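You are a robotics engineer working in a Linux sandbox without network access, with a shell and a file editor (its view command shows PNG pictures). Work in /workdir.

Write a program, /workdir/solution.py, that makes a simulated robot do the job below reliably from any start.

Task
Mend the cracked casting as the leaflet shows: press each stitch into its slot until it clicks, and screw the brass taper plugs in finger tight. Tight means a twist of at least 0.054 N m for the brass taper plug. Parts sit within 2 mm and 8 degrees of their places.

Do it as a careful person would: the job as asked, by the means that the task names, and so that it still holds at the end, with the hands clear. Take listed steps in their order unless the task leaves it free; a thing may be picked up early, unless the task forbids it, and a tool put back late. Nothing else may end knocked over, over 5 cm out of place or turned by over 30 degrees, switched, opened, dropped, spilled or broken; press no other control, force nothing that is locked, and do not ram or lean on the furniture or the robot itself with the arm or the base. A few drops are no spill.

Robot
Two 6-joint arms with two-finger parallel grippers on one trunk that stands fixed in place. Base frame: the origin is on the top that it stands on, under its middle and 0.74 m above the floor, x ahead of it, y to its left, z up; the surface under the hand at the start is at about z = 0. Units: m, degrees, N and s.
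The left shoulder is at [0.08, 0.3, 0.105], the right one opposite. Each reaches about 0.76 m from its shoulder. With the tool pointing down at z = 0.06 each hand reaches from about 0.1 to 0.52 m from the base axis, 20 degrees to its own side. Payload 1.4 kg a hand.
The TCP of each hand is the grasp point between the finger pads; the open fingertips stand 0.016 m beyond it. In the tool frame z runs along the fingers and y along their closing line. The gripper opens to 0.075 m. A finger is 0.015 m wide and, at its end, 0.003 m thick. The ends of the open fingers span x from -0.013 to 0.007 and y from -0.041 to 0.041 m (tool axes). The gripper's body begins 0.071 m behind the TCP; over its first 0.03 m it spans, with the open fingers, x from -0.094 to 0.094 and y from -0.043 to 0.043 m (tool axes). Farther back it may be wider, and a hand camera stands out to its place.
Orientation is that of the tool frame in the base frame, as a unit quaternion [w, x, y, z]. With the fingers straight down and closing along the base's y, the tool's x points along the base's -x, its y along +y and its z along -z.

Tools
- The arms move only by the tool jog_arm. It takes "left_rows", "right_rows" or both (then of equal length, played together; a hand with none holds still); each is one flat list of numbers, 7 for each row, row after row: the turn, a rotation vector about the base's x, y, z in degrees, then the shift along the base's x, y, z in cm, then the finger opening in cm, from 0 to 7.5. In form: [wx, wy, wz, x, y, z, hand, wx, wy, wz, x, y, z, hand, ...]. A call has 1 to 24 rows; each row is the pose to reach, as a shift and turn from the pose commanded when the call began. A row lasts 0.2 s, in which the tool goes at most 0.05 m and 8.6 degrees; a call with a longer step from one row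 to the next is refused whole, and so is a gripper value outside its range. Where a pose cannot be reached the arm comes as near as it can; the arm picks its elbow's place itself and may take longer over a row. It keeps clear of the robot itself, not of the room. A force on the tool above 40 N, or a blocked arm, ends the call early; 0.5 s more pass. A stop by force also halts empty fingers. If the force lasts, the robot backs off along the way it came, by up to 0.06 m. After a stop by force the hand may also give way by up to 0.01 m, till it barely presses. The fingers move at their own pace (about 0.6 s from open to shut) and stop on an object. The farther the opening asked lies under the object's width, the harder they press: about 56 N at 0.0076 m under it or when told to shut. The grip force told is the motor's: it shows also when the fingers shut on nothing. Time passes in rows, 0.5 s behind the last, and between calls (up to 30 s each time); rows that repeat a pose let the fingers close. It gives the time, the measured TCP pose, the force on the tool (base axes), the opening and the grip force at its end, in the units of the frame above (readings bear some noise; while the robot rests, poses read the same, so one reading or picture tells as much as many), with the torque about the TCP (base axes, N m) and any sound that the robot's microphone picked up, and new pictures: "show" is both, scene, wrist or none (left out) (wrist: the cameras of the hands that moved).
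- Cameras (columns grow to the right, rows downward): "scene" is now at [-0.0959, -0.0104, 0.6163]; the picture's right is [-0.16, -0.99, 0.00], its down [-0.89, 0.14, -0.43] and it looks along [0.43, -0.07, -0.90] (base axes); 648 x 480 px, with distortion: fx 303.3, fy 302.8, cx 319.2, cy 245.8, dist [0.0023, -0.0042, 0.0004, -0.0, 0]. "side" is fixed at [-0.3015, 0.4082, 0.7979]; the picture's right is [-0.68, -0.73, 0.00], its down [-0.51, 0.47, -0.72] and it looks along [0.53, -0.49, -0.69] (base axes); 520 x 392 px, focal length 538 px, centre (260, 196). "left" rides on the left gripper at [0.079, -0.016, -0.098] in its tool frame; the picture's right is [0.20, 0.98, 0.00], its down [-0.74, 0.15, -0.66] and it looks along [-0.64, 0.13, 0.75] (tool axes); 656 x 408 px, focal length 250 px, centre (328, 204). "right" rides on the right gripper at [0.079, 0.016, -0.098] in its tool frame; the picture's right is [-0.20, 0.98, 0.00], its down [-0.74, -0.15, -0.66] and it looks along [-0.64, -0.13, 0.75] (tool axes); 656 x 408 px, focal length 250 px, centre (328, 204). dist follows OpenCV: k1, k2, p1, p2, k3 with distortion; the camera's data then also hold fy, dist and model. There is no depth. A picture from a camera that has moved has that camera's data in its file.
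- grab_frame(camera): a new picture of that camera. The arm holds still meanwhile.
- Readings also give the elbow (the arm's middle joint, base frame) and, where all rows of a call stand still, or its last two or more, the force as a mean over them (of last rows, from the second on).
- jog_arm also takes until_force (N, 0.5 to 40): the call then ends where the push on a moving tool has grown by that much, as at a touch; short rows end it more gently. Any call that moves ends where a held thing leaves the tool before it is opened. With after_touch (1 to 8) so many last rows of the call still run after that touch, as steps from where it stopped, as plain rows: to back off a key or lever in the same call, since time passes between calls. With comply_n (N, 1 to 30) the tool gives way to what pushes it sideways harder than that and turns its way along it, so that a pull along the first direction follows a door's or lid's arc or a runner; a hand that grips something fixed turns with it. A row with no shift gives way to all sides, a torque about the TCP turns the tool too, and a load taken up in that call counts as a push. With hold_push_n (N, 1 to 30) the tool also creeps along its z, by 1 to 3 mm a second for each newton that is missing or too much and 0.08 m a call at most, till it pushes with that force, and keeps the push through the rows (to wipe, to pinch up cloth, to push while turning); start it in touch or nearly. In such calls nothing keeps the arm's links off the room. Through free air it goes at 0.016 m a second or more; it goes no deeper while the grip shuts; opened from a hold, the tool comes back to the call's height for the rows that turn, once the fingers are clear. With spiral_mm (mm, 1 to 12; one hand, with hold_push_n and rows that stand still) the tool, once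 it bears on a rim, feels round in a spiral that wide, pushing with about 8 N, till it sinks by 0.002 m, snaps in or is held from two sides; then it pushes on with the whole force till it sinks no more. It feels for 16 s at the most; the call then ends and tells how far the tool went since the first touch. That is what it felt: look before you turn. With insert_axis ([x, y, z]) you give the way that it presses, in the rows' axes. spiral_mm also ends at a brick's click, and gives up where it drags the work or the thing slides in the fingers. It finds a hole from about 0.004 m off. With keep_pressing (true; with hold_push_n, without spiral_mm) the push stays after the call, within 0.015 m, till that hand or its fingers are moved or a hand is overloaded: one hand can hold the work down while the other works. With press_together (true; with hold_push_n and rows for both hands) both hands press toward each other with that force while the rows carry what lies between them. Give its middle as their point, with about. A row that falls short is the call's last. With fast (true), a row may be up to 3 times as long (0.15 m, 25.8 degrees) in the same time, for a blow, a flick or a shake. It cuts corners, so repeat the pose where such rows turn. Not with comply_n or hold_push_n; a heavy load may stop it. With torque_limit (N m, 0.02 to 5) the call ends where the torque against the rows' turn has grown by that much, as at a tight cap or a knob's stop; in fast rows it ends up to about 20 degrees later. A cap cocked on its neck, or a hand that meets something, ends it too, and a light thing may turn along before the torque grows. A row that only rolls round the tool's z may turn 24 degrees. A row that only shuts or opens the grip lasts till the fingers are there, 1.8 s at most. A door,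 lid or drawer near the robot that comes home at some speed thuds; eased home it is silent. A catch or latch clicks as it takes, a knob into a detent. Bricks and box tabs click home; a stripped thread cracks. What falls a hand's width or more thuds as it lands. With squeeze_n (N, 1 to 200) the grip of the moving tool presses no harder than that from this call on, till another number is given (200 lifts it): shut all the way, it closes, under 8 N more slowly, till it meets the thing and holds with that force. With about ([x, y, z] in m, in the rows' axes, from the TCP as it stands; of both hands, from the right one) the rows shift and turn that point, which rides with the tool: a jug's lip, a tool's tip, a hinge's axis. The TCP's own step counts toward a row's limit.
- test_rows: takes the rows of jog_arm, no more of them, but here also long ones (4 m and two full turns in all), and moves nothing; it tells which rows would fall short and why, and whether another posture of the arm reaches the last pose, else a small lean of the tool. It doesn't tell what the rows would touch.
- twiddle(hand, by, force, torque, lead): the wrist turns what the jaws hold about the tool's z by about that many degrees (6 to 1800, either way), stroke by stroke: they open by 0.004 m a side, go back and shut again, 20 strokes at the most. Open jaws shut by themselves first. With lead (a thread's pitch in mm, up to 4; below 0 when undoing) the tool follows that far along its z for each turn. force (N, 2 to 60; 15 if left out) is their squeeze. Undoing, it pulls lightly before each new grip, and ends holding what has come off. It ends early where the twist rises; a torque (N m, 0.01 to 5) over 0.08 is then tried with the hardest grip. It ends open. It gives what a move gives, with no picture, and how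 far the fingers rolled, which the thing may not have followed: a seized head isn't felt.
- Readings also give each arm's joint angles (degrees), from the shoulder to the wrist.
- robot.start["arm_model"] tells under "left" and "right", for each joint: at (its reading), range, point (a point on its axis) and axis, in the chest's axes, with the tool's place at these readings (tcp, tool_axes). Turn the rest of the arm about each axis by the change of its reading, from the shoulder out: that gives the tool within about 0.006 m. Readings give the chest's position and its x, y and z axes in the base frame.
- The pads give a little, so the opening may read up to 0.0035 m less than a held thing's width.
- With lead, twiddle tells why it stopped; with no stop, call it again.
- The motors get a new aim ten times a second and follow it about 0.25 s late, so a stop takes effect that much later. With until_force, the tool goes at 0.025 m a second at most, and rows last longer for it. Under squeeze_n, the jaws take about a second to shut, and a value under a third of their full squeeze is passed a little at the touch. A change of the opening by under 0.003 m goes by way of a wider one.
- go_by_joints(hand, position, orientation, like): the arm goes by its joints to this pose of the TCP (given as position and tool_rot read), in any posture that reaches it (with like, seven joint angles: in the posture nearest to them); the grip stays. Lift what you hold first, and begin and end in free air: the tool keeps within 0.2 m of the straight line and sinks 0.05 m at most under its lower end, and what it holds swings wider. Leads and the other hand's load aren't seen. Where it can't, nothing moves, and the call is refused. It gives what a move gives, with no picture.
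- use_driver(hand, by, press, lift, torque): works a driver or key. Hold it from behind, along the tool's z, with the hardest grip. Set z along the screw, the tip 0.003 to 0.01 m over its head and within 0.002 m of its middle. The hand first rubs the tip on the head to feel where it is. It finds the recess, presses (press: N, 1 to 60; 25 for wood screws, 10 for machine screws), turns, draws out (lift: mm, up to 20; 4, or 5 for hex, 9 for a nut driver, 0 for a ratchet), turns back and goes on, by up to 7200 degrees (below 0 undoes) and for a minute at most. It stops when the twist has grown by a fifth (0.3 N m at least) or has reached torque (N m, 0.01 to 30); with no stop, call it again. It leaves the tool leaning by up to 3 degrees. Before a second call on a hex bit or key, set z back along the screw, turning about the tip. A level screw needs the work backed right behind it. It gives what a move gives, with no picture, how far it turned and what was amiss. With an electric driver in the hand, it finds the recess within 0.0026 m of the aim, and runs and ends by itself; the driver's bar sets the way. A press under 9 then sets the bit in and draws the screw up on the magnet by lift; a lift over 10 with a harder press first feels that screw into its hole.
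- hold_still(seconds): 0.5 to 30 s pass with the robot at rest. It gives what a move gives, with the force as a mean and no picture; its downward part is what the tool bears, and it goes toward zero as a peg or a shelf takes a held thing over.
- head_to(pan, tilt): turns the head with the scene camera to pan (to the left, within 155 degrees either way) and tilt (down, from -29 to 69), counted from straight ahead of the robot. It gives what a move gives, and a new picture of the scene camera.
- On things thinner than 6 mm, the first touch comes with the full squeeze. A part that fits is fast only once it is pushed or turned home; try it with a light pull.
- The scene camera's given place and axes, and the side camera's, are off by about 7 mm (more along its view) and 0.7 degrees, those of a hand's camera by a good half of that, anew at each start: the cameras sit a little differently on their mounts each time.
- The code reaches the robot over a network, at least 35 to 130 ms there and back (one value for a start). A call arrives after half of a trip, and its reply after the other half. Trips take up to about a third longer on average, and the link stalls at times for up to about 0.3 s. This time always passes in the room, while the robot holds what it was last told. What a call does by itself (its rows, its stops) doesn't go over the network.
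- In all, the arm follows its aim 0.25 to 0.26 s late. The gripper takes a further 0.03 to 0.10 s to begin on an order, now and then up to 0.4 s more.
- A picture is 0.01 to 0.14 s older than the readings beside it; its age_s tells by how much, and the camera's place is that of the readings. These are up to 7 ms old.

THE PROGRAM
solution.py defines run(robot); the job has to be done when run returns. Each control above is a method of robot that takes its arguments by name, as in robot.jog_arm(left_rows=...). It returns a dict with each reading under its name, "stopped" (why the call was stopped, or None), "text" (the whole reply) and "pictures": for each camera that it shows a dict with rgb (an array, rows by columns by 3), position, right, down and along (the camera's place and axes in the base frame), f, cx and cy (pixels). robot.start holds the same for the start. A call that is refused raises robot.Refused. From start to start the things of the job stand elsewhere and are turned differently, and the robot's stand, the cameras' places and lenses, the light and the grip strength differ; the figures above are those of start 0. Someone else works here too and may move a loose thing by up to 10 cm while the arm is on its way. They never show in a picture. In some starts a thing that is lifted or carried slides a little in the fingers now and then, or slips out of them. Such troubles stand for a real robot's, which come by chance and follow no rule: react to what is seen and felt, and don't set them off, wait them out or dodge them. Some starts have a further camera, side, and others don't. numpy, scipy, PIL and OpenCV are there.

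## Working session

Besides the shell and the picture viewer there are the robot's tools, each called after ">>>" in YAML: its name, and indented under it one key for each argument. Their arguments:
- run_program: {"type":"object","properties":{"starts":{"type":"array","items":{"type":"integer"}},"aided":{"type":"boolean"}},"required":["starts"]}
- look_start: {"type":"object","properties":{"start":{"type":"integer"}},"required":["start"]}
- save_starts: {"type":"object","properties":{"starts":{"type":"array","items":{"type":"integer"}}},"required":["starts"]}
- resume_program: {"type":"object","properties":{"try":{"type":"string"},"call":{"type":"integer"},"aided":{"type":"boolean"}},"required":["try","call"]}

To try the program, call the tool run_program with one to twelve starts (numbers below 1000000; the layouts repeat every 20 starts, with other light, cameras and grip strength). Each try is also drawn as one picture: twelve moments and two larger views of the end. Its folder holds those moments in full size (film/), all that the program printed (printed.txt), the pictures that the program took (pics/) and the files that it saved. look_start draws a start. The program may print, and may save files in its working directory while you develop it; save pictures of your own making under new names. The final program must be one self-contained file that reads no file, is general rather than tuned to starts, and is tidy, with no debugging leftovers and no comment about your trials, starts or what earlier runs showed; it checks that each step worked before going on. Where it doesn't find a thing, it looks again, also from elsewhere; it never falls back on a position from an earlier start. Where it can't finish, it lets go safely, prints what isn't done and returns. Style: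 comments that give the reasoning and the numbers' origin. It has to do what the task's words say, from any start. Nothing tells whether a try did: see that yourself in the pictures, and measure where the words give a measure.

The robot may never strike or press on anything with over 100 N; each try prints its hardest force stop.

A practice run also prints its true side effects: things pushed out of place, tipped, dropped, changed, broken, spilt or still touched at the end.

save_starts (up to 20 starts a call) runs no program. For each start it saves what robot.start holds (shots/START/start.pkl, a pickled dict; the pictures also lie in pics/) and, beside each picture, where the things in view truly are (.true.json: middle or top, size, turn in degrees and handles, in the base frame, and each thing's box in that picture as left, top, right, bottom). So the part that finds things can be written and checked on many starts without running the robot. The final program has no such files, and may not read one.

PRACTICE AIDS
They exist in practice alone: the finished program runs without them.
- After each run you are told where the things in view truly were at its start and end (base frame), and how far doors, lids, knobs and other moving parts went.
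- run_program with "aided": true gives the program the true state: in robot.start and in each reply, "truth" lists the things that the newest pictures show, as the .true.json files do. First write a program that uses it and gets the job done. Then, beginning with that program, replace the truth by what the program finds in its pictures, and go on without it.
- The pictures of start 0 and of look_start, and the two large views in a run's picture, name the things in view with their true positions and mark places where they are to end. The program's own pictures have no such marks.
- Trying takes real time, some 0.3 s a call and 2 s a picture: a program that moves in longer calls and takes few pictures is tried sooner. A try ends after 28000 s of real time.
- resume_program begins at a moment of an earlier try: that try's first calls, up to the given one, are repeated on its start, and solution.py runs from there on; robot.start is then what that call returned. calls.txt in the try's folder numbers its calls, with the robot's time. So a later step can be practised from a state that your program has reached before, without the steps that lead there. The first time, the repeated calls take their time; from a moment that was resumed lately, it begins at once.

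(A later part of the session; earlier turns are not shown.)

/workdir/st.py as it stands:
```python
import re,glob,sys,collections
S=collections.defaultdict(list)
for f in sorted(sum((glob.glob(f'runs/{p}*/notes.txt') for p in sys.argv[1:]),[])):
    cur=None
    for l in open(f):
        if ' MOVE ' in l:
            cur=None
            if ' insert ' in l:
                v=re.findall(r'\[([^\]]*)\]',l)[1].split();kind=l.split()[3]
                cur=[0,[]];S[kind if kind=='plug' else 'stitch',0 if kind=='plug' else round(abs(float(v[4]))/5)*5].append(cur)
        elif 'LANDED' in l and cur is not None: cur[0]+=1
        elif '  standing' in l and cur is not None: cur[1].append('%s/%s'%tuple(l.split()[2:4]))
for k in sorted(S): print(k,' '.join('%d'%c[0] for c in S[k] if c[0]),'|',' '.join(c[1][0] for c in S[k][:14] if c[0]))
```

>>> run_program:
  starts: [41,65,46,47,68,49,53,55,56,57]
  aided: true

```text
start 41: the program ran to its end; ended at 1567 s after 972 calls; force stops 0; side effects: none; picture: runs/036_start41/film.png
truly, at the start (base frame, m): long stitch middle [0.189, -0.167, 0.009], turned -147.0 degrees; brass taper plug middle [0.199, -0.314, 0.018], turned -104.0 degrees; medium stitch middle [0.186, -0.083, 0.009], turned -17.0 degrees; brass taper plug middle [0.17, -0.252, 0.018], turned -122.0 degrees; medium stitch middle [0.197, -0.007, 0.009], turned 62.0 degrees; brass taper plug middle [0.233, -0.581, 0.018], turned -159.0 degrees; short stitch middle [0.391, -0.038, 0.009], turned 160.0 degrees; brass taper plug middle [0.383, -0.139, 0.018], turned -117.0 degrees; short stitch middle [0.382, 0.014, 0.009], turned 92.0 degrees; brass taper plug middle [0.204, -0.472, 0.018], turned -175.0 degrees; leaflet middle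 [0.523, -0.308, 0.133], turned -87.0 degrees; yellow plug middle [0.335, 0.287, 0.006], turned 179.0 degrees; winding tester middle [0.46, 0.405, 0.055], turned -90.0 degrees; black plug middle [0.303, 0.231, 0.006], turned 179.0 degrees; blue plug middle [0.271, 0.287, 0.006], turned 179.0 degrees; brown plug middle [0.239, 0.231, 0.006], turned 179.0 degrees
truly, at the end (base frame, m): long stitch middle [0.294, -0.132, 0.025], turned 90.0 degrees; brass taper plug middle [0.298, -0.153, 0.031], turned -139.0 degrees; medium stitch middle [0.284, -0.216, 0.025], turned -90.0 degrees; brass taper plug middle [0.301, -0.321, 0.031], turned 163.0 degrees; medium stitch middle [0.296, -0.174, 0.025], turned -91.0 degrees; brass taper plug middle [0.281, -0.237, 0.031], turned 165.0 degrees; short stitch middle [0.285, -0.258, 0.025], turned 90.0 degrees; brass taper plug middle [0.29, -0.195, 0.031], turned 162.0 degrees; short stitch middle [0.298, -0.3, 0.025], turned 90.0 degrees; brass taper plug middle [0.292, -0.279, 0.031], turned 162.0 degrees; drilled block middle [0.29, -0.47, 0.011], turned -90.0 degrees; red plug middle [0.207, 0.287, 0.006], turned 179.0 degrees; blue plug middle [0.271, 0.287, 0.006], turned 179.0 degrees; grey plug middle [0.175, 0.231, 0.006], turned 179.0 degrees; brown plug middle [0.239, 0.231, 0.006], turned 179.0 degrees; yellow plug middle [0.335, 0.287, 0.006], turned 179.0 degrees
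All five stitches clicked home, and all five plugs are tight.

start 65: the program ran to its end; ended at 1708 s after 1060 calls; force stops 0; side effects: none; picture: runs/036_start65/film.png
truly, at the start (base frame, m): long stitch middle [0.387, 0.125, 0.009], turned 158.0 degrees; brass taper plug middle [0.224, -0.433, 0.018], turned -104.0 degrees; medium stitch middle [0.176, 0.006, 0.025], turned -93.0 degrees; brass taper plug middle [0.349, -0.349, 0.018], turned -112.0 degrees; medium stitch middle [0.396, 0.043, 0.009], turned -168.0 degrees; brass taper plug middle [0.189, -0.411, 0.018], turned 72.0 degrees; short stitch middle [0.358, 0.189, 0.009], turned 123.0 degrees; brass taper plug middle [0.411, -0.187, 0.018], turned -48.0 degrees; short stitch middle [0.26, 0.22, 0.009], turned -36.0 degrees; brass taper plug middle [0.226, -0.554, 0.018], turned 126.0 degrees; yellow plug middle [0.335, 0.337, 0.006], turned 179.0 degrees; black plug middle [0.303, 0.281, 0.006], turned 179.0 degrees; blue plug middle [0.271, 0.337, 0.006], turned 179.0 degrees; winding tester middle [0.46, 0.455, 0.055], turned -90.0 degrees; brown plug middle [0.239, 0.281, 0.006], turned 179.0 degrees; drilled block middle [0.29, -0.42, 0.011], turned -90.0 degrees
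truly, at the end (base frame, m): long stitch middle [0.294, -0.082, 0.025], turned 90.0 degrees; brass taper plug middle [0.29, -0.145, 0.031], turned -76.0 degrees; medium stitch middle [0.284, -0.166, 0.025], turned 90.0 degrees; brass taper plug middle [0.301, -0.271, 0.031], turned -137.0 degrees; medium stitch middle [0.296, -0.124, 0.025], turned -90.0 degrees; brass taper plug middle [0.292, -0.229, 0.031], turned 44.0 degrees; short stitch middle [0.285, -0.208, 0.025], turned 90.0 degrees; brass taper plug middle [0.298, -0.103, 0.031], turned -136.0 degrees; short stitch middle [0.298, -0.25, 0.025], turned -90.0 degrees; brass taper plug middle [0.281, -0.187, 0.031], turned 150.0 degrees; drilled block middle [0.29, -0.42, 0.011], turned -90.0 degrees; red plug middle [0.207, 0.337, 0.006], turned 179.0 degrees; blue plug middle [0.271, 0.337, 0.006], turned 179.0 degrees; grey plug middle [0.175, 0.281, 0.006], turned 179.0 degrees; brown plug middle [0.239, 0.281, 0.006], turned 179.0 degrees; yellow plug middle [0.335, 0.337, 0.006], turned 179.0 degrees
At a medium part, the fingers did not close on the part; trying another way.
Place 3: the medium part is not where it was; trying again.
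All five stitches clicked home, and all five plugs are tight.

start 46: the program ran to its end; ended at 1830 s after 1052 calls; force stops 0; side effects: none; picture: runs/036_start46/film.png
truly, at the start (base frame, m): long stitch middle [0.368, 0.219, 0.009], turned -139.0 degrees; brass taper plug middle [0.331, -0.516, 0.018], turned -103.0 degrees; medium stitch middle [0.44, 0.088, 0.009], turned 124.0 degrees; brass taper plug middle [0.425, -0.398, 0.018], turned 114.0 degrees; medium stitch middle [0.247, 0.062, 0.009], turned 95.0 degrees; brass taper plug middle [0.225, -0.484, 0.018], turned -42.0 degrees; short stitch middle [0.239, -0.214, 0.009], turned 21.0 degrees; brass taper plug middle [0.276, -0.331, 0.018], turned 23.0 degrees; short stitch middle [0.39, -0.027, 0.009], turned 73.0 degrees; brass taper plug middle [0.43, -0.446, 0.018], turned 49.0 degrees; yellow plug middle [0.385, 0.337, 0.006], turned 179.0 degrees; black plug middle [0.353, 0.281, 0.006], turned 179.0 degrees; blue plug middle [0.321, 0.337, 0.006], turned 179.0 degrees; brown plug middle [0.289, 0.281, 0.006], turned 179.0 degrees; drilled block middle [0.34, -0.42, 0.011], turned -90.0 degrees; red plug middle [0.257, 0.337, 0.006], turned 179.0 degrees
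truly, at the end (base frame, m): long stitch middle [0.344, -0.082, 0.025], turned 90.0 degrees; brass taper plug middle [0.351, -0.271, 0.031], turned -137.0 degrees; medium stitch middle [0.346, -0.124, 0.025], turned 90.0 degrees; brass taper plug middle [0.331, -0.187, 0.031], turned 103.0 degrees; medium stitch middle [0.334, -0.166, 0.025], turned 90.0 degrees; brass taper plug middle [0.342, -0.229, 0.031], turned -78.0 degrees; short stitch middle [0.335, -0.208, 0.025], turned -90.0 degrees; brass taper plug middle [0.348, -0.103, 0.031], turned 42.0 degrees; short stitch middle [0.348, -0.25, 0.025], turned 90.0 degrees; brass taper plug middle [0.34, -0.145, 0.031], turned 41.0 degrees; red plug middle [0.257, 0.337, 0.006], turned 179.0 degrees; grey plug middle [0.225, 0.281, 0.006], turned 179.0 degrees; drilled block middle [0.34, -0.42, 0.011], turned -90.0 degrees; blue plug middle [0.321, 0.337, 0.006], turned 179.0 degrees; brown plug middle [0.289, 0.281, 0.006], turned 179.0 degrees; yellow plug middle [0.385, 0.337, 0.006], turned 179.0 degrees
Place 1: the long part is not where it was; trying again.
All five stitches clicked home, and all five plugs are tight.

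start 47: the program ran to its end; ended at 1614 s after 931 calls; force stops 0; side effects: none; picture: runs/036_start47/film.png
truly, at the start (base frame, m): long stitch middle [0.315, 0.21, 0.009], turned -148.0 degrees; brass taper plug middle [0.393, -0.2, 0.018], turned 12.0 degrees; medium stitch middle [0.212, 0.119, 0.009], turned -39.0 degrees; brass taper plug middle [0.256, -0.526, 0.018], turned -21.0 degrees; medium stitch middle [0.186, -0.134, 0.009], turned -125.0 degrees; brass taper plug middle [0.375, -0.505, 0.018], turned -72.0 degrees; short stitch middle [0.403, -0.112, 0.009], turned -66.0 degrees; brass taper plug middle [0.384, -0.264, 0.018], turned 28.0 degrees; short stitch middle [0.182, -0.033, 0.009], turned 179.0 degrees; brass taper plug middle [0.327, -0.462, 0.018], turned -138.0 degrees; yellow plug middle [0.335, 0.337, 0.006], turned 179.0 degrees; black plug middle [0.303, 0.281, 0.006], turned 179.0 degrees; drilled block middle [0.302, -0.388, 0.011], turned -114.0 degrees; blue plug middle [0.271, 0.337, 0.006], turned 179.0 degrees; winding tester middle [0.46, 0.455, 0.055], turned -90.0 degrees; brown plug middle [0.239, 0.281, 0.006], turned 179.0 degrees
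truly, at the end (base frame, m): long stitch middle [0.294, -0.082, 0.025], turned 90.0 degrees; brass taper plug middle [0.281, -0.187, 0.031], turned -16.0 degrees; medium stitch middle [0.284, -0.166, 0.025], turned -90.0 degrees; brass taper plug middle [0.292, -0.229, 0.031], turned -17.0 degrees; medium stitch middle [0.296, -0.124, 0.025], turned 90.0 degrees; brass taper plug middle [0.298, -0.103, 0.031], turned -75.0 degrees; short stitch middle [0.285, -0.208, 0.025], turned -90.0 degrees; brass taper plug middle [0.29, -0.145, 0.031], turned 43.0 degrees; short stitch middle [0.298, -0.25, 0.025], turned 89.0 degrees; brass taper plug middle [0.301, -0.271, 0.031], turned -136.0 degrees; red plug middle [0.207, 0.337, 0.006], turned 179.0 degrees; drilled block middle [0.302, -0.388, 0.011], turned -114.0 degrees; blue plug middle [0.271, 0.337, 0.006], turned 179.0 degrees; grey plug middle [0.175, 0.281, 0.006], turned 179.0 degrees; brown plug middle [0.239, 0.281, 0.006], turned 179.0 degrees; yellow plug middle [0.335, 0.337, 0.006], turned 179.0 degrees
All five stitches clicked home, and all five plugs are tight.

start 68: the program ran to its end; ended at 1674 s after 940 calls; force stops 0; side effects: none; picture: runs/036_start68/film.png
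truly, at the start (base frame, m): long stitch middle [0.234, -0.277, 0.009], turned -69.0 degrees; brass taper plug middle [0.459, -0.455, 0.018], turned 177.0 degrees; medium stitch middle [0.226, -0.066, 0.009], turned -138.0 degrees; brass taper plug middle [0.24, -0.607, 0.018], turned 65.0 degrees; medium stitch middle [0.305, 0.132, 0.009], turned 59.0 degrees; brass taper plug middle [0.294, -0.421, 0.018], turned -84.0 degrees; short stitch middle [0.338, 0.045, 0.025], turned -93.0 degrees; brass taper plug middle [0.455, -0.247, 0.018], turned 126.0 degrees; short stitch middle [0.386, 0.096, 0.009], turned -80.0 degrees; brass taper plug middle [0.304, -0.645, 0.018], turned 179.0 degrees; yellow plug middle [0.385, 0.237, 0.006], turned 179.0 degrees; winding tester middle [0.51, 0.355, 0.055], turned -90.0 degrees; blue plug middle [0.321, 0.237, 0.006], turned 179.0 degrees; black plug middle [0.353, 0.181, 0.006], turned 179.0 degrees; red plug middle [0.257, 0.237, 0.006], turned 179.0 degrees; brown plug middle [0.289, 0.181, 0.006], turned 179.0 degrees
truly, at the end (base frame, m): long stitch middle [0.344, -0.182, 0.025], turned -90.0 degrees; brass taper plug middle [0.34, -0.245, 0.031], turned 133.0 degrees; medium stitch middle [0.346, -0.224, 0.025], turned 90.0 degrees; brass taper plug middle [0.351, -0.371, 0.031], turned 43.0 degrees; medium stitch middle [0.334, -0.266, 0.025], turned -90.0 degrees; brass taper plug middle [0.348, -0.203, 0.031], turned -138.0 degrees; short stitch middle [0.348, -0.35, 0.025], turned -91.0 degrees; brass taper plug middle [0.342, -0.329, 0.031], turned 45.0 degrees; short stitch middle [0.335, -0.308, 0.025], turned -90.0 degrees; brass taper plug middle [0.331, -0.287, 0.031], turned 161.0 degrees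; drilled block middle [0.34, -0.52, 0.011], turned -90.0 degrees; red plug middle [0.257, 0.237, 0.006], turned 179.0 degrees; electric motor middle [0.485, 0.62, 0.073], turned -90.0 degrees; blue plug middle [0.321, 0.237, 0.006], turned 179.0 degrees; grey plug middle [0.225, 0.181, 0.006], turned 179.0 degrees; brown plug middle [0.289, 0.181, 0.006], turned 179.0 degrees
All five stitches clicked home, and all five plugs are tight.

start 49: the program ran to its end; ended at 1634 s after 957 calls; force stops 0; side effects: none; picture: runs/036_start49/film.png
truly, at the start (base frame, m): long stitch middle [0.199, 0.005, 0.009], turned -137.0 degrees; brass taper plug middle [0.383, -0.401, 0.018], turned 7.0 degrees; medium stitch middle [0.177, -0.085, 0.009], turned 146.0 degrees; brass taper plug middle [0.192, -0.533, 0.018], turned -99.0 degrees; medium stitch middle [0.361, 0.093, 0.009], turned -112.0 degrees; brass taper plug middle [0.354, -0.6, 0.018], turned 169.0 degrees; short stitch middle [0.384, -0.07, 0.009], turned -11.0 degrees; brass taper plug middle [0.229, -0.56, 0.018], turned 108.0 degrees; short stitch middle [0.391, -0.21, 0.009], turned 28.0 degrees; brass taper plug middle [0.359, -0.445, 0.018], turned -111.0 degrees; winding tester middle [0.46, 0.355, 0.055], turned -90.0 degrees; yellow plug middle [0.335, 0.237, 0.006], turned 179.0 degrees; leaflet middle [0.549, -0.194, 0.133], turned -93.0 degrees; blue plug middle [0.271, 0.237, 0.006], turned 179.0 degrees; black plug middle [0.303, 0.181, 0.006], turned 179.0 degrees; brown plug middle [0.239, 0.181, 0.006], turned 179.0 degrees
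truly, at the end (base frame, m): long stitch middle [0.294, -0.182, 0.025], turned 90.0 degrees; brass taper plug middle [0.298, -0.203, 0.031], turned -77.0 degrees; medium stitch middle [0.296, -0.224, 0.025], turned 90.0 degrees; brass taper plug middle [0.301, -0.371, 0.031], turned -137.0 degrees; medium stitch middle [0.284, -0.266, 0.025], turned 90.0 degrees; brass taper plug middle [0.281, -0.287, 0.031], turned 163.0 degrees; short stitch middle [0.298, -0.35, 0.025], turned -91.0 degrees; brass taper plug middle [0.29, -0.245, 0.031], turned 105.0 degrees; short stitch middle [0.285, -0.308, 0.025], turned -90.0 degrees; brass taper plug middle [0.292, -0.329, 0.031], turned -137.0 degrees; drilled block middle [0.29, -0.52, 0.011], turned -90.0 degrees; red plug middle [0.207, 0.237, 0.006], turned 179.0 degrees; electric motor middle [0.435, 0.62, 0.073], turned -90.0 degrees; blue plug middle [0.271, 0.237, 0.006], turned 179.0 degrees; grey plug middle [0.175, 0.181, 0.006], turned 179.0 degrees; yellow plug middle [0.335, 0.237, 0.006], turned 179.0 degrees
All five stitches clicked home, and all five plugs are tight.

start 53: the program ran to its end; ended at 1857 s after 1089 calls; force stops 0; side effects: none; picture: runs/036_start53/film.png
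truly, at the start (base frame, m): long stitch middle [0.438, -0.152, 0.009], turned -144.0 degrees; brass taper plug middle [0.252, -0.241, 0.018], turned 88.0 degrees; medium stitch middle [0.413, -0.038, 0.009], turned 18.0 degrees; brass taper plug middle [0.31, -0.37, 0.018], turned -141.0 degrees; medium stitch middle [0.303, 0.183, 0.009], turned 53.0 degrees; brass taper plug middle [0.455, -0.35, 0.018], turned 56.0 degrees; short stitch middle [0.264, -0.039, 0.009], turned 73.0 degrees; brass taper plug middle [0.388, -0.592, 0.018], turned -137.0 degrees; short stitch middle [0.221, -0.076, 0.009], turned -70.0 degrees; brass taper plug middle [0.244, -0.576, 0.018], turned 38.0 degrees; yellow plug middle [0.385, 0.287, 0.006], turned 179.0 degrees; black plug middle [0.353, 0.231, 0.006], turned 179.0 degrees; blue plug middle [0.321, 0.287, 0.006], turned 179.0 degrees; brown plug middle [0.291, 0.251, 0.006], turned -148.0 degrees; winding tester middle [0.51, 0.405, 0.055], turned -90.0 degrees; red plug middle [0.257, 0.287, 0.006], turned 179.0 degrees
truly, at the end (base frame, m): long stitch middle [0.344, -0.132, 0.025], turned 90.0 degrees; brass taper plug middle [0.331, -0.237, 0.031], turned 107.0 degrees; medium stitch middle [0.346, -0.174, 0.025], turned -90.0 degrees; brass taper plug middle [0.348, -0.153, 0.031], turned 164.0 degrees; medium stitch middle [0.334, -0.216, 0.025], turned 90.0 degrees; brass taper plug middle [0.342, -0.279, 0.031], turned -16.0 degrees; short stitch middle [0.335, -0.258, 0.025], turned -90.0 degrees; brass taper plug middle [0.351, -0.321, 0.031], turned 166.0 degrees; short stitch middle [0.348, -0.3, 0.025], turned -90.0 degrees; brass taper plug middle [0.34, -0.195, 0.031], turned 45.0 degrees; red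 plug middle [0.257, 0.287, 0.006], turned 179.0 degrees; drilled block middle [0.402, -0.511, 0.011], turned -91.0 degrees; grey plug middle [0.225, 0.231, 0.006], turned 179.0 degrees; blue plug middle [0.321, 0.287, 0.006], turned 179.0 degrees; brown plug middle [0.291, 0.251, 0.006], turned -148.0 degrees; yellow plug middle [0.385, 0.287, 0.006], turned 179.0 degrees
Place 3: the stitch did not click; trying again.
Place 3: the right hand did not arrive (the held thing left the tool); trying again.
All five stitches clicked home, and all five plugs are tight.

start 55: the program ran to its end; ended at 1749 s after 1216 calls; force stops 0; side effects: none; picture: runs/036_start55/film.png
truly, at the start (base frame, m): long stitch middle [0.388, 0.146, 0.009], turned -67.0 degrees; brass taper plug middle [0.394, -0.325, 0.018], turned 18.0 degrees; medium stitch middle [0.397, -0.006, 0.009], turned -45.0 degrees; brass taper plug middle [0.371, -0.398, 0.018], turned 157.0 degrees; medium stitch middle [0.175, -0.05, 0.009], turned -17.0 degrees; brass taper plug middle [0.196, -0.27, 0.018], turned 157.0 degrees; short stitch middle [0.205, 0.219, 0.009], turned 45.0 degrees; brass taper plug middle [0.176, -0.229, 0.018], turned -113.0 degrees; short stitch middle [0.359, 0.09, 0.009], turned -47.0 degrees; brass taper plug middle [0.241, -0.531, 0.018], turned 114.0 degrees; yellow plug middle [0.335, 0.337, 0.006], turned 179.0 degrees; black plug middle [0.303, 0.281, 0.006], turned 179.0 degrees; blue plug middle [0.271, 0.337, 0.006], turned 179.0 degrees; winding tester middle [0.46, 0.455, 0.055], turned -90.0 degrees; leaflet middle [0.554, -0.186, 0.133], turned -97.0 degrees; brown plug middle [0.239, 0.281, 0.006], turned 179.0 degrees
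truly, at the end (base frame, m): long stitch middle [0.294, -0.082, 0.025], turned -90.0 degrees; brass taper plug middle [0.301, -0.271, 0.031], turned -78.0 degrees; medium stitch middle [0.284, -0.166, 0.025], turned -90.0 degrees; brass taper plug middle [0.29, -0.145, 0.031], turned 102.0 degrees; medium stitch middle [0.296, -0.124, 0.025], turned 90.0 degrees; brass taper plug middle [0.292, -0.229, 0.031], turned 102.0 degrees; short stitch middle [0.298, -0.25, 0.025], turned -89.0 degrees; brass taper plug middle [0.298, -0.103, 0.031], turned 162.0 degrees; short stitch middle [0.285, -0.208, 0.025], turned -90.0 degrees; brass taper plug middle [0.281, -0.187, 0.031], turned 102.0 degrees; drilled block middle [0.29, -0.42, 0.011], turned -90.0 degrees; red plug middle [0.207, 0.337, 0.006], turned 179.0 degrees; blue plug middle [0.271, 0.337, 0.006], turned 179.0 degrees; grey plug middle [0.175, 0.281, 0.006], turned 179.0 degrees; brown plug middle [0.239, 0.281, 0.006], turned 179.0 degrees; yellow plug middle [0.335, 0.337, 0.006], turned 179.0 degrees
Place 2: the right hand did not arrive (the held thing left the tool); trying again.
Place 2: the right hand did not arrive (the held thing left the tool); trying again.
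All five stitches clicked home, and all five plugs are tight.

start 56: the program ran to its end; ended at 1691 s after 997 calls; force stops 0; side effects: none; picture: runs/036_start56/film.png
truly, at the start (base frame, m): long stitch middle [0.402, 0.085, 0.009], turned 163.0 degrees; brass taper plug middle [0.168, -0.191, 0.018], turned 107.0 degrees; medium stitch middle [0.175, 0.029, 0.009], turned 28.0 degrees; brass taper plug middle [0.367, -0.514, 0.018], turned -68.0 degrees; medium stitch middle [0.261, 0.202, 0.009], turned -94.0 degrees; brass taper plug middle [0.4, -0.341, 0.018], turned 87.0 degrees; short stitch middle [0.413, 0.01, 0.009], turned 38.0 degrees; brass taper plug middle [0.251, -0.532, 0.018], turned 57.0 degrees; short stitch middle [0.372, 0.015, 0.009], turned -38.0 degrees; brass taper plug middle [0.371, -0.28, 0.018], turned 114.0 degrees; yellow plug middle [0.335, 0.337, 0.006], turned 179.0 degrees; black plug middle [0.303, 0.281, 0.006], turned 179.0 degrees; winding tester middle [0.46, 0.455, 0.055], turned -90.0 degrees; blue plug middle [0.271, 0.337, 0.006], turned 179.0 degrees; drilled block middle [0.29, -0.42, 0.011], turned -90.0 degrees; brown plug middle [0.239, 0.281, 0.006], turned 179.0 degrees
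truly, at the end (base frame, m): long stitch middle [0.294, -0.082, 0.025], turned 90.0 degrees; brass taper plug middle [0.298, -0.103, 0.031], turned 104.0 degrees; medium stitch middle [0.296, -0.124, 0.025], turned -90.0 degrees; brass taper plug middle [0.281, -0.187, 0.031], turned -76.0 degrees; medium stitch middle [0.284, -0.166, 0.025], turned 90.0 degrees; brass taper plug middle [0.29, -0.145, 0.031], turned 43.0 degrees; short stitch middle [0.298, -0.25, 0.025], turned -90.0 degrees; brass taper plug middle [0.292, -0.229, 0.031], turned 43.0 degrees; short stitch middle [0.285, -0.208, 0.025], turned -90.0 degrees; brass taper plug middle [0.301, -0.271, 0.031], turned 104.0 degrees; drilled block middle [0.29, -0.42, 0.011], turned -90.0 degrees; red plug middle [0.207, 0.337, 0.006], turned 179.0 degrees; blue plug middle [0.271, 0.337, 0.006], turned 179.0 degrees; grey plug middle [0.175, 0.281, 0.006], turned 179.0 degrees; brown plug middle [0.239, 0.281, 0.006], turned 179.0 degrees; yellow plug middle [0.335, 0.337, 0.006], turned 179.0 degrees
All five stitches clicked home, and all five plugs are tight.

start 57: the program ran to its end; ended at 1897 s after 1834 calls; force stops 0; side effects: none; picture: runs/036_start57/film.png
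truly, at the start (base frame, m): long stitch middle [0.138, -0.221, 0.009], turned 176.0 degrees; brass taper plug middle [0.16, -0.485, 0.018], turned -118.0 degrees; medium stitch middle [0.127, -0.033, 0.009], turned 167.0 degrees; brass taper plug middle [0.152, -0.379, 0.018], turned 147.0 degrees; medium stitch middle [0.334, 0.049, 0.009], turned -171.0 degrees; brass taper plug middle [0.358, -0.298, 0.018], turned -56.0 degrees; short stitch middle [0.352, -0.073, 0.009], turned 5.0 degrees; brass taper plug middle [0.202, -0.366, 0.018], turned -155.0 degrees; short stitch middle [0.349, -0.173, 0.009], turned -103.0 degrees; brass taper plug middle [0.127, -0.42, 0.018], turned -74.0 degrees; winding tester middle [0.41, 0.405, 0.055], turned -90.0 degrees; drilled block middle [0.24, -0.47, 0.011], turned -90.0 degrees; yellow plug middle [0.285, 0.287, 0.006], turned 179.0 degrees; black plug middle [0.253, 0.231, 0.006], turned 179.0 degrees; blue plug middle [0.221, 0.287, 0.006], turned 179.0 degrees; brown plug middle [0.189, 0.231, 0.006], turned 179.0 degrees
truly, at the end (base frame, m): long stitch middle [0.244, -0.132, 0.025], turned -90.0 degrees; brass taper plug middle [0.24, -0.195, 0.031], turned -138.0 degrees; medium stitch middle [0.234, -0.216, 0.025], turned 90.0 degrees; brass taper plug middle [0.231, -0.237, 0.031], turned 104.0 degrees; medium stitch middle [0.246, -0.174, 0.025], turned 90.0 degrees; brass taper plug middle [0.248, -0.153, 0.031], turned -77.0 degrees; short stitch middle [0.248, -0.3, 0.025], turned -90.0 degrees; brass taper plug middle [0.251, -0.321, 0.031], turned 163.0 degrees; short stitch middle [0.235, -0.258, 0.025], turned -90.0 degrees; brass taper plug middle [0.242, -0.279, 0.031], turned -78.0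 degrees; drilled block middle [0.24, -0.47, 0.011], turned -90.0 degrees; red plug middle [0.157, 0.287, 0.006], turned 179.0 degrees; blue plug middle [0.221, 0.287, 0.006], turned 179.0 degrees; electric motor middle [0.385, 0.67, 0.073], turned -90.0 degrees; grey plug middle [0.125, 0.231, 0.006], turned 179.0 degrees; yellow plug middle [0.285, 0.287, 0.006], turned 179.0 degrees
Place 1: the left hand did not arrive (the held thing left the tool); trying again.
All five stitches clicked home, and all five plugs are tight.
```

```bash
cd /workdir; F='s/np.float64\(([0-9.]+)\)/\1/g; s/stopped in row ([0-9]+) \(([a-z]+) hand\): the force on the tool changed.*got/touch \1/; s/ +/ /g'; awk '/DUMP fill2/,/DUMP fill3/' runs/036_start53/notes.txt | grep -v "casting\|settled\|in fingers" | sed -E "$F" | cut -c1-200; python3 st.py 036 | cut -c1-150
```

```text
 283 DUMP fill2.pkl call 159
 283 MOVE 2 medium left set down 8.0 [316.3 180.8 25.3 0. -0. -37.1] [225.3 30. 25.3 0. 0. 180. ]
 296 refind medium ['1.00', '0.76', '0.62'] [ 0.3 -2. -0.3 0. 0. -0. ] | me [312.9 181.7 8.2] true [303. 183. 9.] y53 t0
 305 gripped 8.6 | me [312.9 181.7 8.5] true [302. 182. 9.] y53 t0
 314 moved px [0.3 0.4] [-0.6 0. -0.7 -0. 0.5 -0. ]
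 314 watch [ -4.1 0. -25.9 0. -0. -180. ] False | me [229.9 30.3 39.7] true [219. 33. 39.] y-90 t0
 319 reply touch 10 None
 320 reply touch 3 None
 320 put down [-0.1 0.5 0.3 -0.2 0. 0. ] | me [229.9 30.5 8.5] true [219. 34. 9.] y-90 t0
 324 MOVE 2 medium right insert 8.0 [227.3 30.5 25.6 0. 15. -0. ] [ 339. -216. 49.6 0. 15. -0.3]
 343 refind medium ['0.88', '0.84', '0.75'] [-2.3 3.9 -1.4 0. -0.1 0.7] | me [227.7 34.4 7.1] true [219. 33. 9.] y-90 t0
 351 gripped 9.0 | me [227.7 34.4 8.5] true [219. 33. 9.] y-90 t0
 358 moved px [2.1 0.6] [ 0.5 -0.4 -0.5 0.2 -3.6 0.7]
 358 watch [ 9.1 -0.4 -26.4 0.1 -18.6 0.8] False | me [ 344.6 -227. 61.2] true [ 336. -227. 64.] y-91 t1
 363 reply touch 9 None
 364 reply touch 3 None
 365 moved px [0.1 0.4] [ 0.1 0.1 0.4 0.1 -0.7 0. ]
 365 standing 30 32 [-0.3 0.2 1.1 0. 0. 0. ]
 365 watch [ 8.5 -0.2 -25.5 0.1 -18.5 0.8] True | me [ 343.3 -227.6 32.5] true [ 335. -227. 34.] y-91 t3
 372 reply touch 8 None
 373 reply touch 2 None
 374 moved px [0.1 0.2] [ 0.7 -0.2 -1.2 0.1 -1.2 0.3]
 374 watch [ 8.5 -0.2 -25.5 0.1 -18.5 0.8] True | me [ 341.9 -216. 31. ] true [ 333. -216. 33.] y-90 t3
 374 LANDED 0 lead [-1.8 1. 0. -0. 0. 0.3] at [ 0.3 -0.1 -1.5 -0.3 -0.5 0.3] tips 9.6
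 380 reply touch 8 None
 381 reply touch 3 None
 382 moved px [0.5 1.5] [ 0.5 -0. -2.5 0.1 -0.6 0.4]
 382 watch [ 8.5 -0.2 -25.5 0.1 -18.5 0.8] True | me [ 341. -214.1 33.8] true [ 332. -214. 34.] y-91 t3
 382 LANDED 1 lead [-2. 1.1 0. 0. 0. 0.1] at [-0.6 1.9 1.3 0. -0.3 0.2] tips 9.6
 388 reply touch 7 None
 390 reply touch 4 None
 390 moved px [0.6 1.3] [ 0.4 -0.1 -2.3 0.1 -0.8 0.2]
 390 watch [ 8.5 -0.2 -25.5 0.1 -18.5 0.8] True | me [ 340.8 -216.9 33.4] true [ 332. -217. 34.] y-91 t3
 390 LANDED 2 lead [-1.6 -0.3 0. 0. 0. -0.1] at [-0.8 -0.9 0.9 0.1 -0.3 -0.3] tips 9.6
 397 reply touch 7 None
 398 reply touch 3 None
 399 moved px [0.5 2. ] [ 0.4 -0.2 -3.2 0.1 -0.2 0.4]
 399 watch [ 8.5 -0.2 -25.5 0.1 -18.5 0.8] True | me [ 341.3 -214.8 33.5] true [ 333. -215. 34.] y-90 t3
 399 LANDED 3 lead [-1. 0.3 0. 0. 0. 0.2] at [-0.3 1.2 1. -0. -0.2 0.9] tips 9.6
 405 reply touch 8 None
 406 reply touch 3 None
 408 reply touch 3 None
 408 moved px [0.6 1.6] [ 0.4 -0.3 -2.7 0.1 -0.3 -0.4]
 408 watch [ 8.5 -0.2 -25.5 0.1 -18.5 0.8] True | me [ 342.9 -216.2 30.2] true [ 334. -216. 30.] y-91 t3
 408 LANDED 4 lead [-1.1 -0.2 0. 0. 0. 0.1] at [ 1.3 -0.1 -2.3 0.6 -0.7 -0.5] tips 9.6
 415 reply touch 8 None
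 416 reply touch 3 None
 417 moved px [0.6 1. ] [ 0.8 -0.1 -2.3 0.1 -2. 0.4]
 417 watch [ 8.5 -0.2 -25.5 0.1 -18.5 0.8] True | me [ 342.3 -215.8 31.9] true [ 334. -216. 32.] y-91 t3
 417 LANDED 5 lead [-2. -0.8 0. 0. 0. -0.1] at [ 0.7 0.2 -0.6 0.2 -0.5 -0.3] tips 9.6
 423 reply touch 7 None
 425 reply touch 4 None
 426 moved px [0.5 2. ] [ 0.7 -0.2 -3.6 0.1 -0.9 0.6]
 426 watch [ 10.3 -0.4 -28.7 0.2 -19.5 1.4] False | me [ 339.9 -217. 30. ] true [ 331. -217. 34.] y-90 t3
 426 LANDED 6 lead [-2.1 -0.3 0. 0. 0. 0.1] at [-1.6 -0.9 -2.5 0.1 -1. 1.7] tips 9.6
 435 reply touch 5 None
 435 pressed 14 [-2. -0.4 8.4 0.2 0.2 -0. ]
 440 reply touch 9 None
 440 pressed 24 [-3.4 -2.4 8.1 0.5 0.1 -0.1]
 445 reply touch 11 None
 445 pressed 34 [-9.1 -3.1 3.9 0.5 1. 0.2]
 445 TROUBLE the stitch did not click
 463 survey 4 [('medium', 0.63, array([ 334.2, -213.7, 26.4]))]
 463 MOVE 2 medium right set down 4.5 [ 339.1 -214.3 43.1 -0.2 0.6 -7.4] [ 212.4 -194.1 25.3 0. 0. -60. ]
 469 refind medium ['0.89', '0.85', '0.56'] [ 2.8 -3.3 -3.6 0. -0.8 9. ] | me [ 337.1 -217. 22.8] true [ 325. -216. 29.] y-90 t11
 477 gripped 9.0 | me [ 337.1 -217. 26.4] true [ 325. -216. 29.] y-89 t11
 482 reply stopped in row 1 (right hand): the held thing left the tool; the commanded pose is now the measured one None
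 482 TROUBLE the right hand did not arrive (the held thing left the tool)
 500 survey 4 [('medium', 0.8, array([ 335.7, -217.4, 32.5]))]
 500 MOVE 2 medium right set down 8.0 [ 340.5 -217.5 49.3 -0. 0. -1.4] [ 212.4 -194.1 25.3 0. 0. -60. ]
 505 refind medium ['0.99', '0.75', '0.61'] [ 0.1 -0.1 -0.3 -0.1 0. 0.2] | me [ 335.9 -217.5 32.2] true [ 328. -217. 33.] y-91 t0
 514 gripped 8.6 | me [ 335.9 -217.5 32.5] true [ 328. -217. 33.] y-91 t0
 522 moved px [0.7 0.4] [ 0.7 -1.4 -1.7 -0.2 2.1 1. ]
 522 watch [ -3.7 0. -25.1 0. 0. -180. ] False | me [ 207.8 -188.6 35.3] true [ 200. -189. 36.] y-149 t1
 528 reply touch 10 None
 529 reply touch 3 None
 529 put down [ 0. -0.1 -0.4 0.4 0.1 0.1] | me [ 209.9 -190.2 8.5] true [ 202. -190. 9.] y-150 t1
 532 MOVE 2 medium right insert 8.0 [ 212.8 -195.1 25.3 0. 0. 119.9] [ 335.9 -216. 49.3 -0. -0. -0.3]
 543 refind medium ['0.98', '0.60', '0.71'] [ 0.3 0.6 -1. 0.1 0.1 -0.1] | me [ 210.2 -189.6 7.5] true [ 202. -190. 9.] y-150 t0
 549 gripped 8.6 | me [ 210.2 -189.6 8.5] true [ 203. -190. 9.] y-150 t0
 558 moved px [1. 2.5] [-2.5 0.1 0.7 -0.2 3.1 -0.3]
 558 watch [ 3.3 0.2 -24.9 -0.2 3.1 -0.3] False | me [ 340.7 -225.8 60.1] true [ 334. -226. 59.] y91 t2
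 562 reply touch 7 None
 564 reply touch 3 None
 565 moved px [0.3 0.6] [-0.4 -0. 0.1 0. 1. -0.4]
 565 standing 25 28 [ 0.9 -0.3 -1.2 -0. -0.1 -0.1]
 565 watch [ 4.2 -0.1 -26.1 -0.2 3.1 -0.3] True | me [ 343.4 -226.8 32.5] true [ 336. -227. 33.] y90 t0
 571 moved px [0.1 0.6] [-1.3 0.4 1.3 -0.1 0.9 0.3]
 571 watch [ 4.2 -0.1 -26.1 -0.2 3.1 -0.3] True | me [ 341.4 -216.1 26.1] true [ 334. -216. 26.] y90 t0
 571 LANDED 0 lead [-1.8 0.2 0. -0. 0. 0.2] at [-0.2 -0.1 -6.4 0.1 -0.2 0.1] tips 8.7
 580 reply touch 7 snap
 580 pressed 14 [ 0.6 -0.1 -0.2 -0. -0. 0. ]
 582 RSS 206 20:59:06 20.9
 582 DUMP fill3.pkl call 382
('plug', 0) 1 1 2 1 1 1 1 1 1 1 1 1 1 2 1 1 1 1 1 1 1 1 1 1 1 1 1 2 1 1 1 1 1 1 1 1 1 1 1 1 1 1 1 1 1 1 1 1 1 1 | 28/33 24/33 31/34 28/34 23/32 26/32 
('stitch', 0) 1 1 1 1 1 2 1 1 2 1 1 1 1 1 1 1 1 1 1 2 1 1 1 1 1 1 2 1 1 1 1 1 1 1 | 47/48 31/32 31/33 18/18 18/18 56/56 39/42 19/19 25/26 31/31 17/18 
('stitch', 15) 2 1 7 1 1 4 6 1 1 1 | 29/30 26/26 30/32 27/27 27/27 39/38 35/36 17/18 31/32 26/26
('stitch', 30) 2 2 1 4 2 2 1 | 36/41 39/40 51/54 42/42 17/18 17/18 24/24
```

```bash
cd /workdir; F='s/np.float64\(([0-9.]+)\)/\1/g; s/stopped in row ([0-9]+) \(([a-z]+) hand\): the force on the tool changed.*got/touch \1/; s/ +/ /g'; awk '/DUMP fill1/,/DUMP fill2/' runs/036_start55/notes.txt | grep -E "MOVE|TROUBLE|survey|gripped|left the|LANDED|put down|pressed" | sed -E "$F" | cut -c1-200; echo; awk '/DUMP fill0/,/DUMP fill1/' runs/036_start57/notes.txt | grep -E "MOVE|TROUBLE|survey|gripped|left the|LANDED|put down|pressed" | sed -E "$F" | cut -c1-200; grep DUMP runs/036_start57/notes.txt | awk '{printf "%s:%s ",$1,$5}'; echo; awk '/DUMP fill2/,/DUMP fill3/' runs/036_start65/notes.txt | grep -E "MOVE|TROUBLE|survey|gripped|left the|LANDED|put down|pressed|refind|WITHD"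 | sed -E "$F" | cut -c1-200
```

```text
 205 MOVE 1 medium right insert 8.0 [169.6 -60.3 25.3 -0. -0. 73.2] [ 286.8 -128.7 49.3 0.1 0. 0.1]
 217 gripped 8.9 | me [171.2 -55. 8.5] true [174. -50. 9.] y-17 t0
 223 reply stopped in row 16 (right hand): the held thing left the tool; the commanded pose is now the measured one None
 223 TROUBLE the right hand did not arrive (the held thing left the tool)
 240 survey 4 [('medium', 0.81, array([ 254.7, -116.6, 32.5]))]
 240 MOVE 1 medium right set down 8.0 [ 259.3 -115.3 49.3 -0. -0. 16.7] [ 145.3 -150. 25.3 0. 0. 180. ]
 256 gripped 8.9 | me [ 254.6 -116.6 32.5] true [ 258. -112. 33.] y-73 t0
 274 put down [-1.2 -0.6 -0.1 -0.2 0. -0.2] | me [ 148.8 -150.7 8.5] true [ 152. -147. 9.] y90 t1
 277 MOVE 1 medium right insert 8.0 [381.9 -21.4 25.3 -0. -0. 45. ] [ 276.3 -128.7 49.3 0.1 0. 0.1]
 294 gripped 8.9 | me [394.1 -10.9 8.5] true [397. -6. 9.] y-44 t0
 297 reply stopped in row 1 (right hand): the held thing left the tool; the commanded pose is now the measured one None
 297 TROUBLE the right hand did not arrive (the held thing left the tool)
 317 survey 4 [('medium', 0.81, array([394.5, -9.6, 8.5]))]
 317 MOVE 1 medium right insert 8.0 [ 143.1 -150.7 25.3 -0. -0. 0.2] [ 286.8 -128.7 49.3 0.1 0. 0.1]
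 330 gripped 8.9 | me [ 149. -151.6 8.5] true [ 152. -147. 9.] y90 t0
 350 LANDED 0 lead [-0.7 0.5 0. -0. -0. 0.1] at [-0. 0.2 -6.7 0. -0.2 0.2] tips 8.1
 358 pressed 14 [-0.1 0.4 -0.6 -0.3 -0.2 -0.1]

 165 MOVE 0 long left set down 8.0 [ 133.3 -193.7 25.5 -32.7 -30.5 -89.8] [ 281.4 -23.4 25.5 -51.7 -13.9 -142.1]
 182 MOVE 0 long left set down 4.5 [ 132.7 -196.7 26.3 -12.3 -11.5 -93.4] [ 277.6 -25.6 26.3 -19.6 -5.3 -148.9]
 182 MOVE 0 long left set down 4.5 [ 134.4 -171.3 25.5 -32.7 -30.5 -89.8] [ 299.6 -12.9 25.5 -51.7 -13.9 -142.1]
 218 gripped 8.9 | me [ 132.3 -207.2 8.5] true [ 138. -221. 9.] y176 t0
 222 reply stopped in row 10 (left hand): the held thing left the tool; the commanded pose is now the measured one None
 222 TROUBLE the left hand did not arrive (the held thing left the tool)
 244 survey 4 []
 268 survey 8 []
 286 survey 12 []
 328 survey 16 [('long', 0.36, array([117.7, 253.3, 8.5]))]
 363 survey 20 [('long', 0.38, array([117.5, 255. , 8.5]))]
 392 survey 24 [('long', 0.38, array([117.7, 254.5, 8.5]))]
 420 survey 28 [('long', 0.69, array([126.9, -95.6, 5. ]))]
 420 MOVE 0 long left set down 8.0 [ 127.1 -95.2 18.3 0. 0. -125.3] [269.5 -30. 18.3 0. 0. 0. ]
 447 gripped 16.3 | me [127.5 -92.3 5. ] true [ 131. -109. 5.] y144 t90
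 462 put down [ 0.9 -0.3 3.2 0.3 -0.1 -0.1] | me [270.9 -30.4 5. ] true [281. -44. 5.] y61 t90
 465 MOVE 0 long left set down 8.0 [270.9 -17.8 17.8 -37.5 -37.5 -84.2] [260.4 130. 23.9 0. 32. -0. ]
 484 gripped 71.4 | me [276.3 -29.4 5. ] true [282. -44. 5.] y-139 t90
 500 put down [-3.7 1.1 0.8 -0.3 1.2 -0.6] | me [245.9 131.2 8.5] true [252. 117. 9.] y0 t9
 504 MOVE 0 long right insert 8.0 [246. 114.9 25.3 -0. -0. 90.3] [ 221.9 -117.9 49.4 0.1 -0. 0.1]
 528 gripped 8.9 | me [249.4 132.1 8.5] true [254. 117. 9.] y0 t0
 551 LANDED 0 lead [ 2.2 3.4 0. -0. -0. -0.6] at [ 2.7 3.3 0.2 -0.1 -0. -1. ] tips 9.5
 558 LANDED 1 lead [0.3 1. 0. 0. 0. 0. ] at [ 0.1 0.3 -5.4 0.2 0.1 0.1] tips 9.5
 566 pressed 14 [-1.1 -0.1 -0.1 -0.3 0. 0.1]
165:109 569:748 618:785 665:854 708:892 753:926 977:1049 1205:1213 1434:1427 1669:1647 
 302 MOVE 2 medium left set down 8.0 [179.5 5. 35.1 0.3 -0.3 -93.3] [ 270.4 10.3 23.8 -0. -0. -150. ]
 320 refind medium ['0.94', '0.64', '0.90'] [-1.5 -0.5 4.5 0.3 -0.3 -0.2] | me [178.2 4. 24.4] true [176. 6. 25.] y-93 t0
 328 gripped 0.0 | me [178.2 4. 19.8] true [136. 13. 25.] y-89 t0
 328 WITHDRAW the fingers did not close on the part [ 2.5 -3.5 6.9 25.2 -0.7 -0.4]
 331 MOVE 2 medium left set down 8.0 [178.4 7.6 34.6 -12.4 -11.9 -92.9] [ 273.1 11.8 23.3 -19.6 -5.3 -148.9]
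 338 refind medium ['0.13', '0.00', '0.26'] [-12.9 3.5 1.4 0.2 -0.2 4.3] | me [165.3 7.5 21.3] true [132. 12. 25.] y-89 t0
 338 TROUBLE the medium part is not where it was
 358 survey 4 [('medium', 0.57, array([135. , 13.6, 19.7]))]
 386 survey 8 [('medium', 0.76, array([133.9, 10.7, 24.8]))]
 386 MOVE 2 medium right insert 4.5 [ 139.8 10.7 41.5 -0.8 0.7 -178.3] [ 282.2 -166.7 49.3 0. -0. 0.5]
 402 refind medium ['0.91', '0.59', '0.65'] [ 0.9 0.2 0.7 -0.1 0.2 -0.4] | me [134.8 10.8 25.5] true [132. 12. 25.] y-89 t0
 408 gripped 8.7 | me [134.8 10.8 24.8] true [132. 13. 25.] y-89 t1
 432 LANDED 0 lead [-0.9 0.1 -0. -0. 0. 0.3] at [ 0.1 0.1 -5.7 0.1 -0.2 0.2] tips 8.3
 442 pressed 14 [-0.8 0.2 -0.9 -0.1 0.1 -0.1]
```

```bash
cd /workdir; cat > t55.py <<'EOF'
import glob,re,sys
for f in sorted(glob.glob('runs/03[56]_*/notes.txt')):
    cur=None;out=[]
    for l in open(f):
        if ' MOVE ' in l:
            w=l.split();cur=dict(kind=w[3],t=w[0],tilts=[],land=[],w=[]) if 'insert' in l and w[3]!='plug' else None
            if cur: out.append(cur);cur['pitch']=re.findall(r'\[([^\]]*)\]',l)[1].split()[3:5]
        elif cur and ' watch ' in l: cur['tilts'].append(l.split()[-1][1:]+('' if 'True' in l else '?'))
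        elif cur and 'LANDED' in l: cur['land'].append(' '.join(re.findall(r'\[([^\]]*)\]',l)[1].split()[i] for i in (0,1,2,5)))
    for c in out:
        if len(c['land'])>2: print(f[5:16],c['t'],c['kind'],c['pitch'],'tilt',' '.join(c['tilts'][:9]),'|',' / '.join(c['land'][:7]))
EOF
python3 t55.py | cut -c1-260
```

```text
035_start42 240 medium ['-0.1', '-15.'] tilt 0? 0 1 1 0 1 0 0 | 0.4 -1.2 -0.1 -0.3 / -1.6 -0.2 -0.1 0. / 0.5 0.4 -2. 0.2 / 0.4 0.5 -1.8 -0.2 / -1.5 -0.2 -0.2 -0. / 0.6 0.3 -4.2 0.3
035_start42 329 medium ['0.', '15.'] tilt 1? 1 0 0 0 1 | -2.8 -0.5 -0.2 0. / -0.5 0.4 -1.5 -0. / -0. -0.1 -1.4 -0.1 / 0.1 0.4 -6.4 -0.1
035_start44 336 medium ['-0.1', '15.'] tilt 0? 0 0 0 0 | -0.6 -0.1 -1.5 0.2 / -0.6 0.1 -1.6 -0. / 0.2 0.2 -6.2 -0.1
035_start54 329 medium ['0.2', '-40.'] tilt 0? 0 1 1 0 0 0 0 0 | 0.3 -0.2 -1.2 -0.6 / 0.7 -1.2 -0.3 -0.5 / 0.5 0.2 -1.6 -0.3 / 0.4 0.3 -1.7 0.1 / -1.5 0.4 -0.1 0.1 / 1.2 -0.2 -1.1 0.4 / 0.5 0.2 -1.6 -0.2
035_start58 195 long ['0.1', '-40.'] tilt 5? 2 2 1 1 | -0.8 0.5 -1.7 0.6 / 4.1 -1.8 -1.2 -0.3 / -2. 0.5 -5.6 0.2
036_start53 324 medium ['0.', '15.'] tilt 1? 3 3 3 3 3 3 3 3? | 0.3 -0.1 -1.5 0.3 / -0.6 1.9 1.3 0.2 / -0.8 -0.9 0.9 -0.3 / -0.3 1.2 1. 0.9 / 1.3 -0.1 -2.3 -0.5 / 0.7 0.2 -0.6 -0.3 / -1.6 -0.9 -2.5 1.7
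036_start56 174 long ['-0.', '-15.'] tilt 0? 0 0 0 0 0 | -3.8 1.7 -0. -0.1 / 0. 0.3 -2.3 0. / -1.9 -0.9 0.1 0. / 0.1 0.5 -3. 0.8
036_start56 343 medium ['-0.', '15.'] tilt 1? 3 2 3 2 2 2 2 | -1. 0.2 -0. 0.3 / -1.5 0.6 -0.3 -0. / 0.2 -0.3 -1.7 0.3 / -1.3 1.1 -0.3 0.8 / 0.3 -2.3 -0.2 -0.9 / 1.1 -0.1 -6.5 -0.1
036_start65 168 long ['0.1', '-30.'] tilt 1? 0 1 1 1 1 | -1.9 -1.6 0. -0.3 / -0.5 0.1 -0.9 0.1 / -0.6 -1.5 0. 0.1 / 0.1 0.3 -5.5 0.7
```

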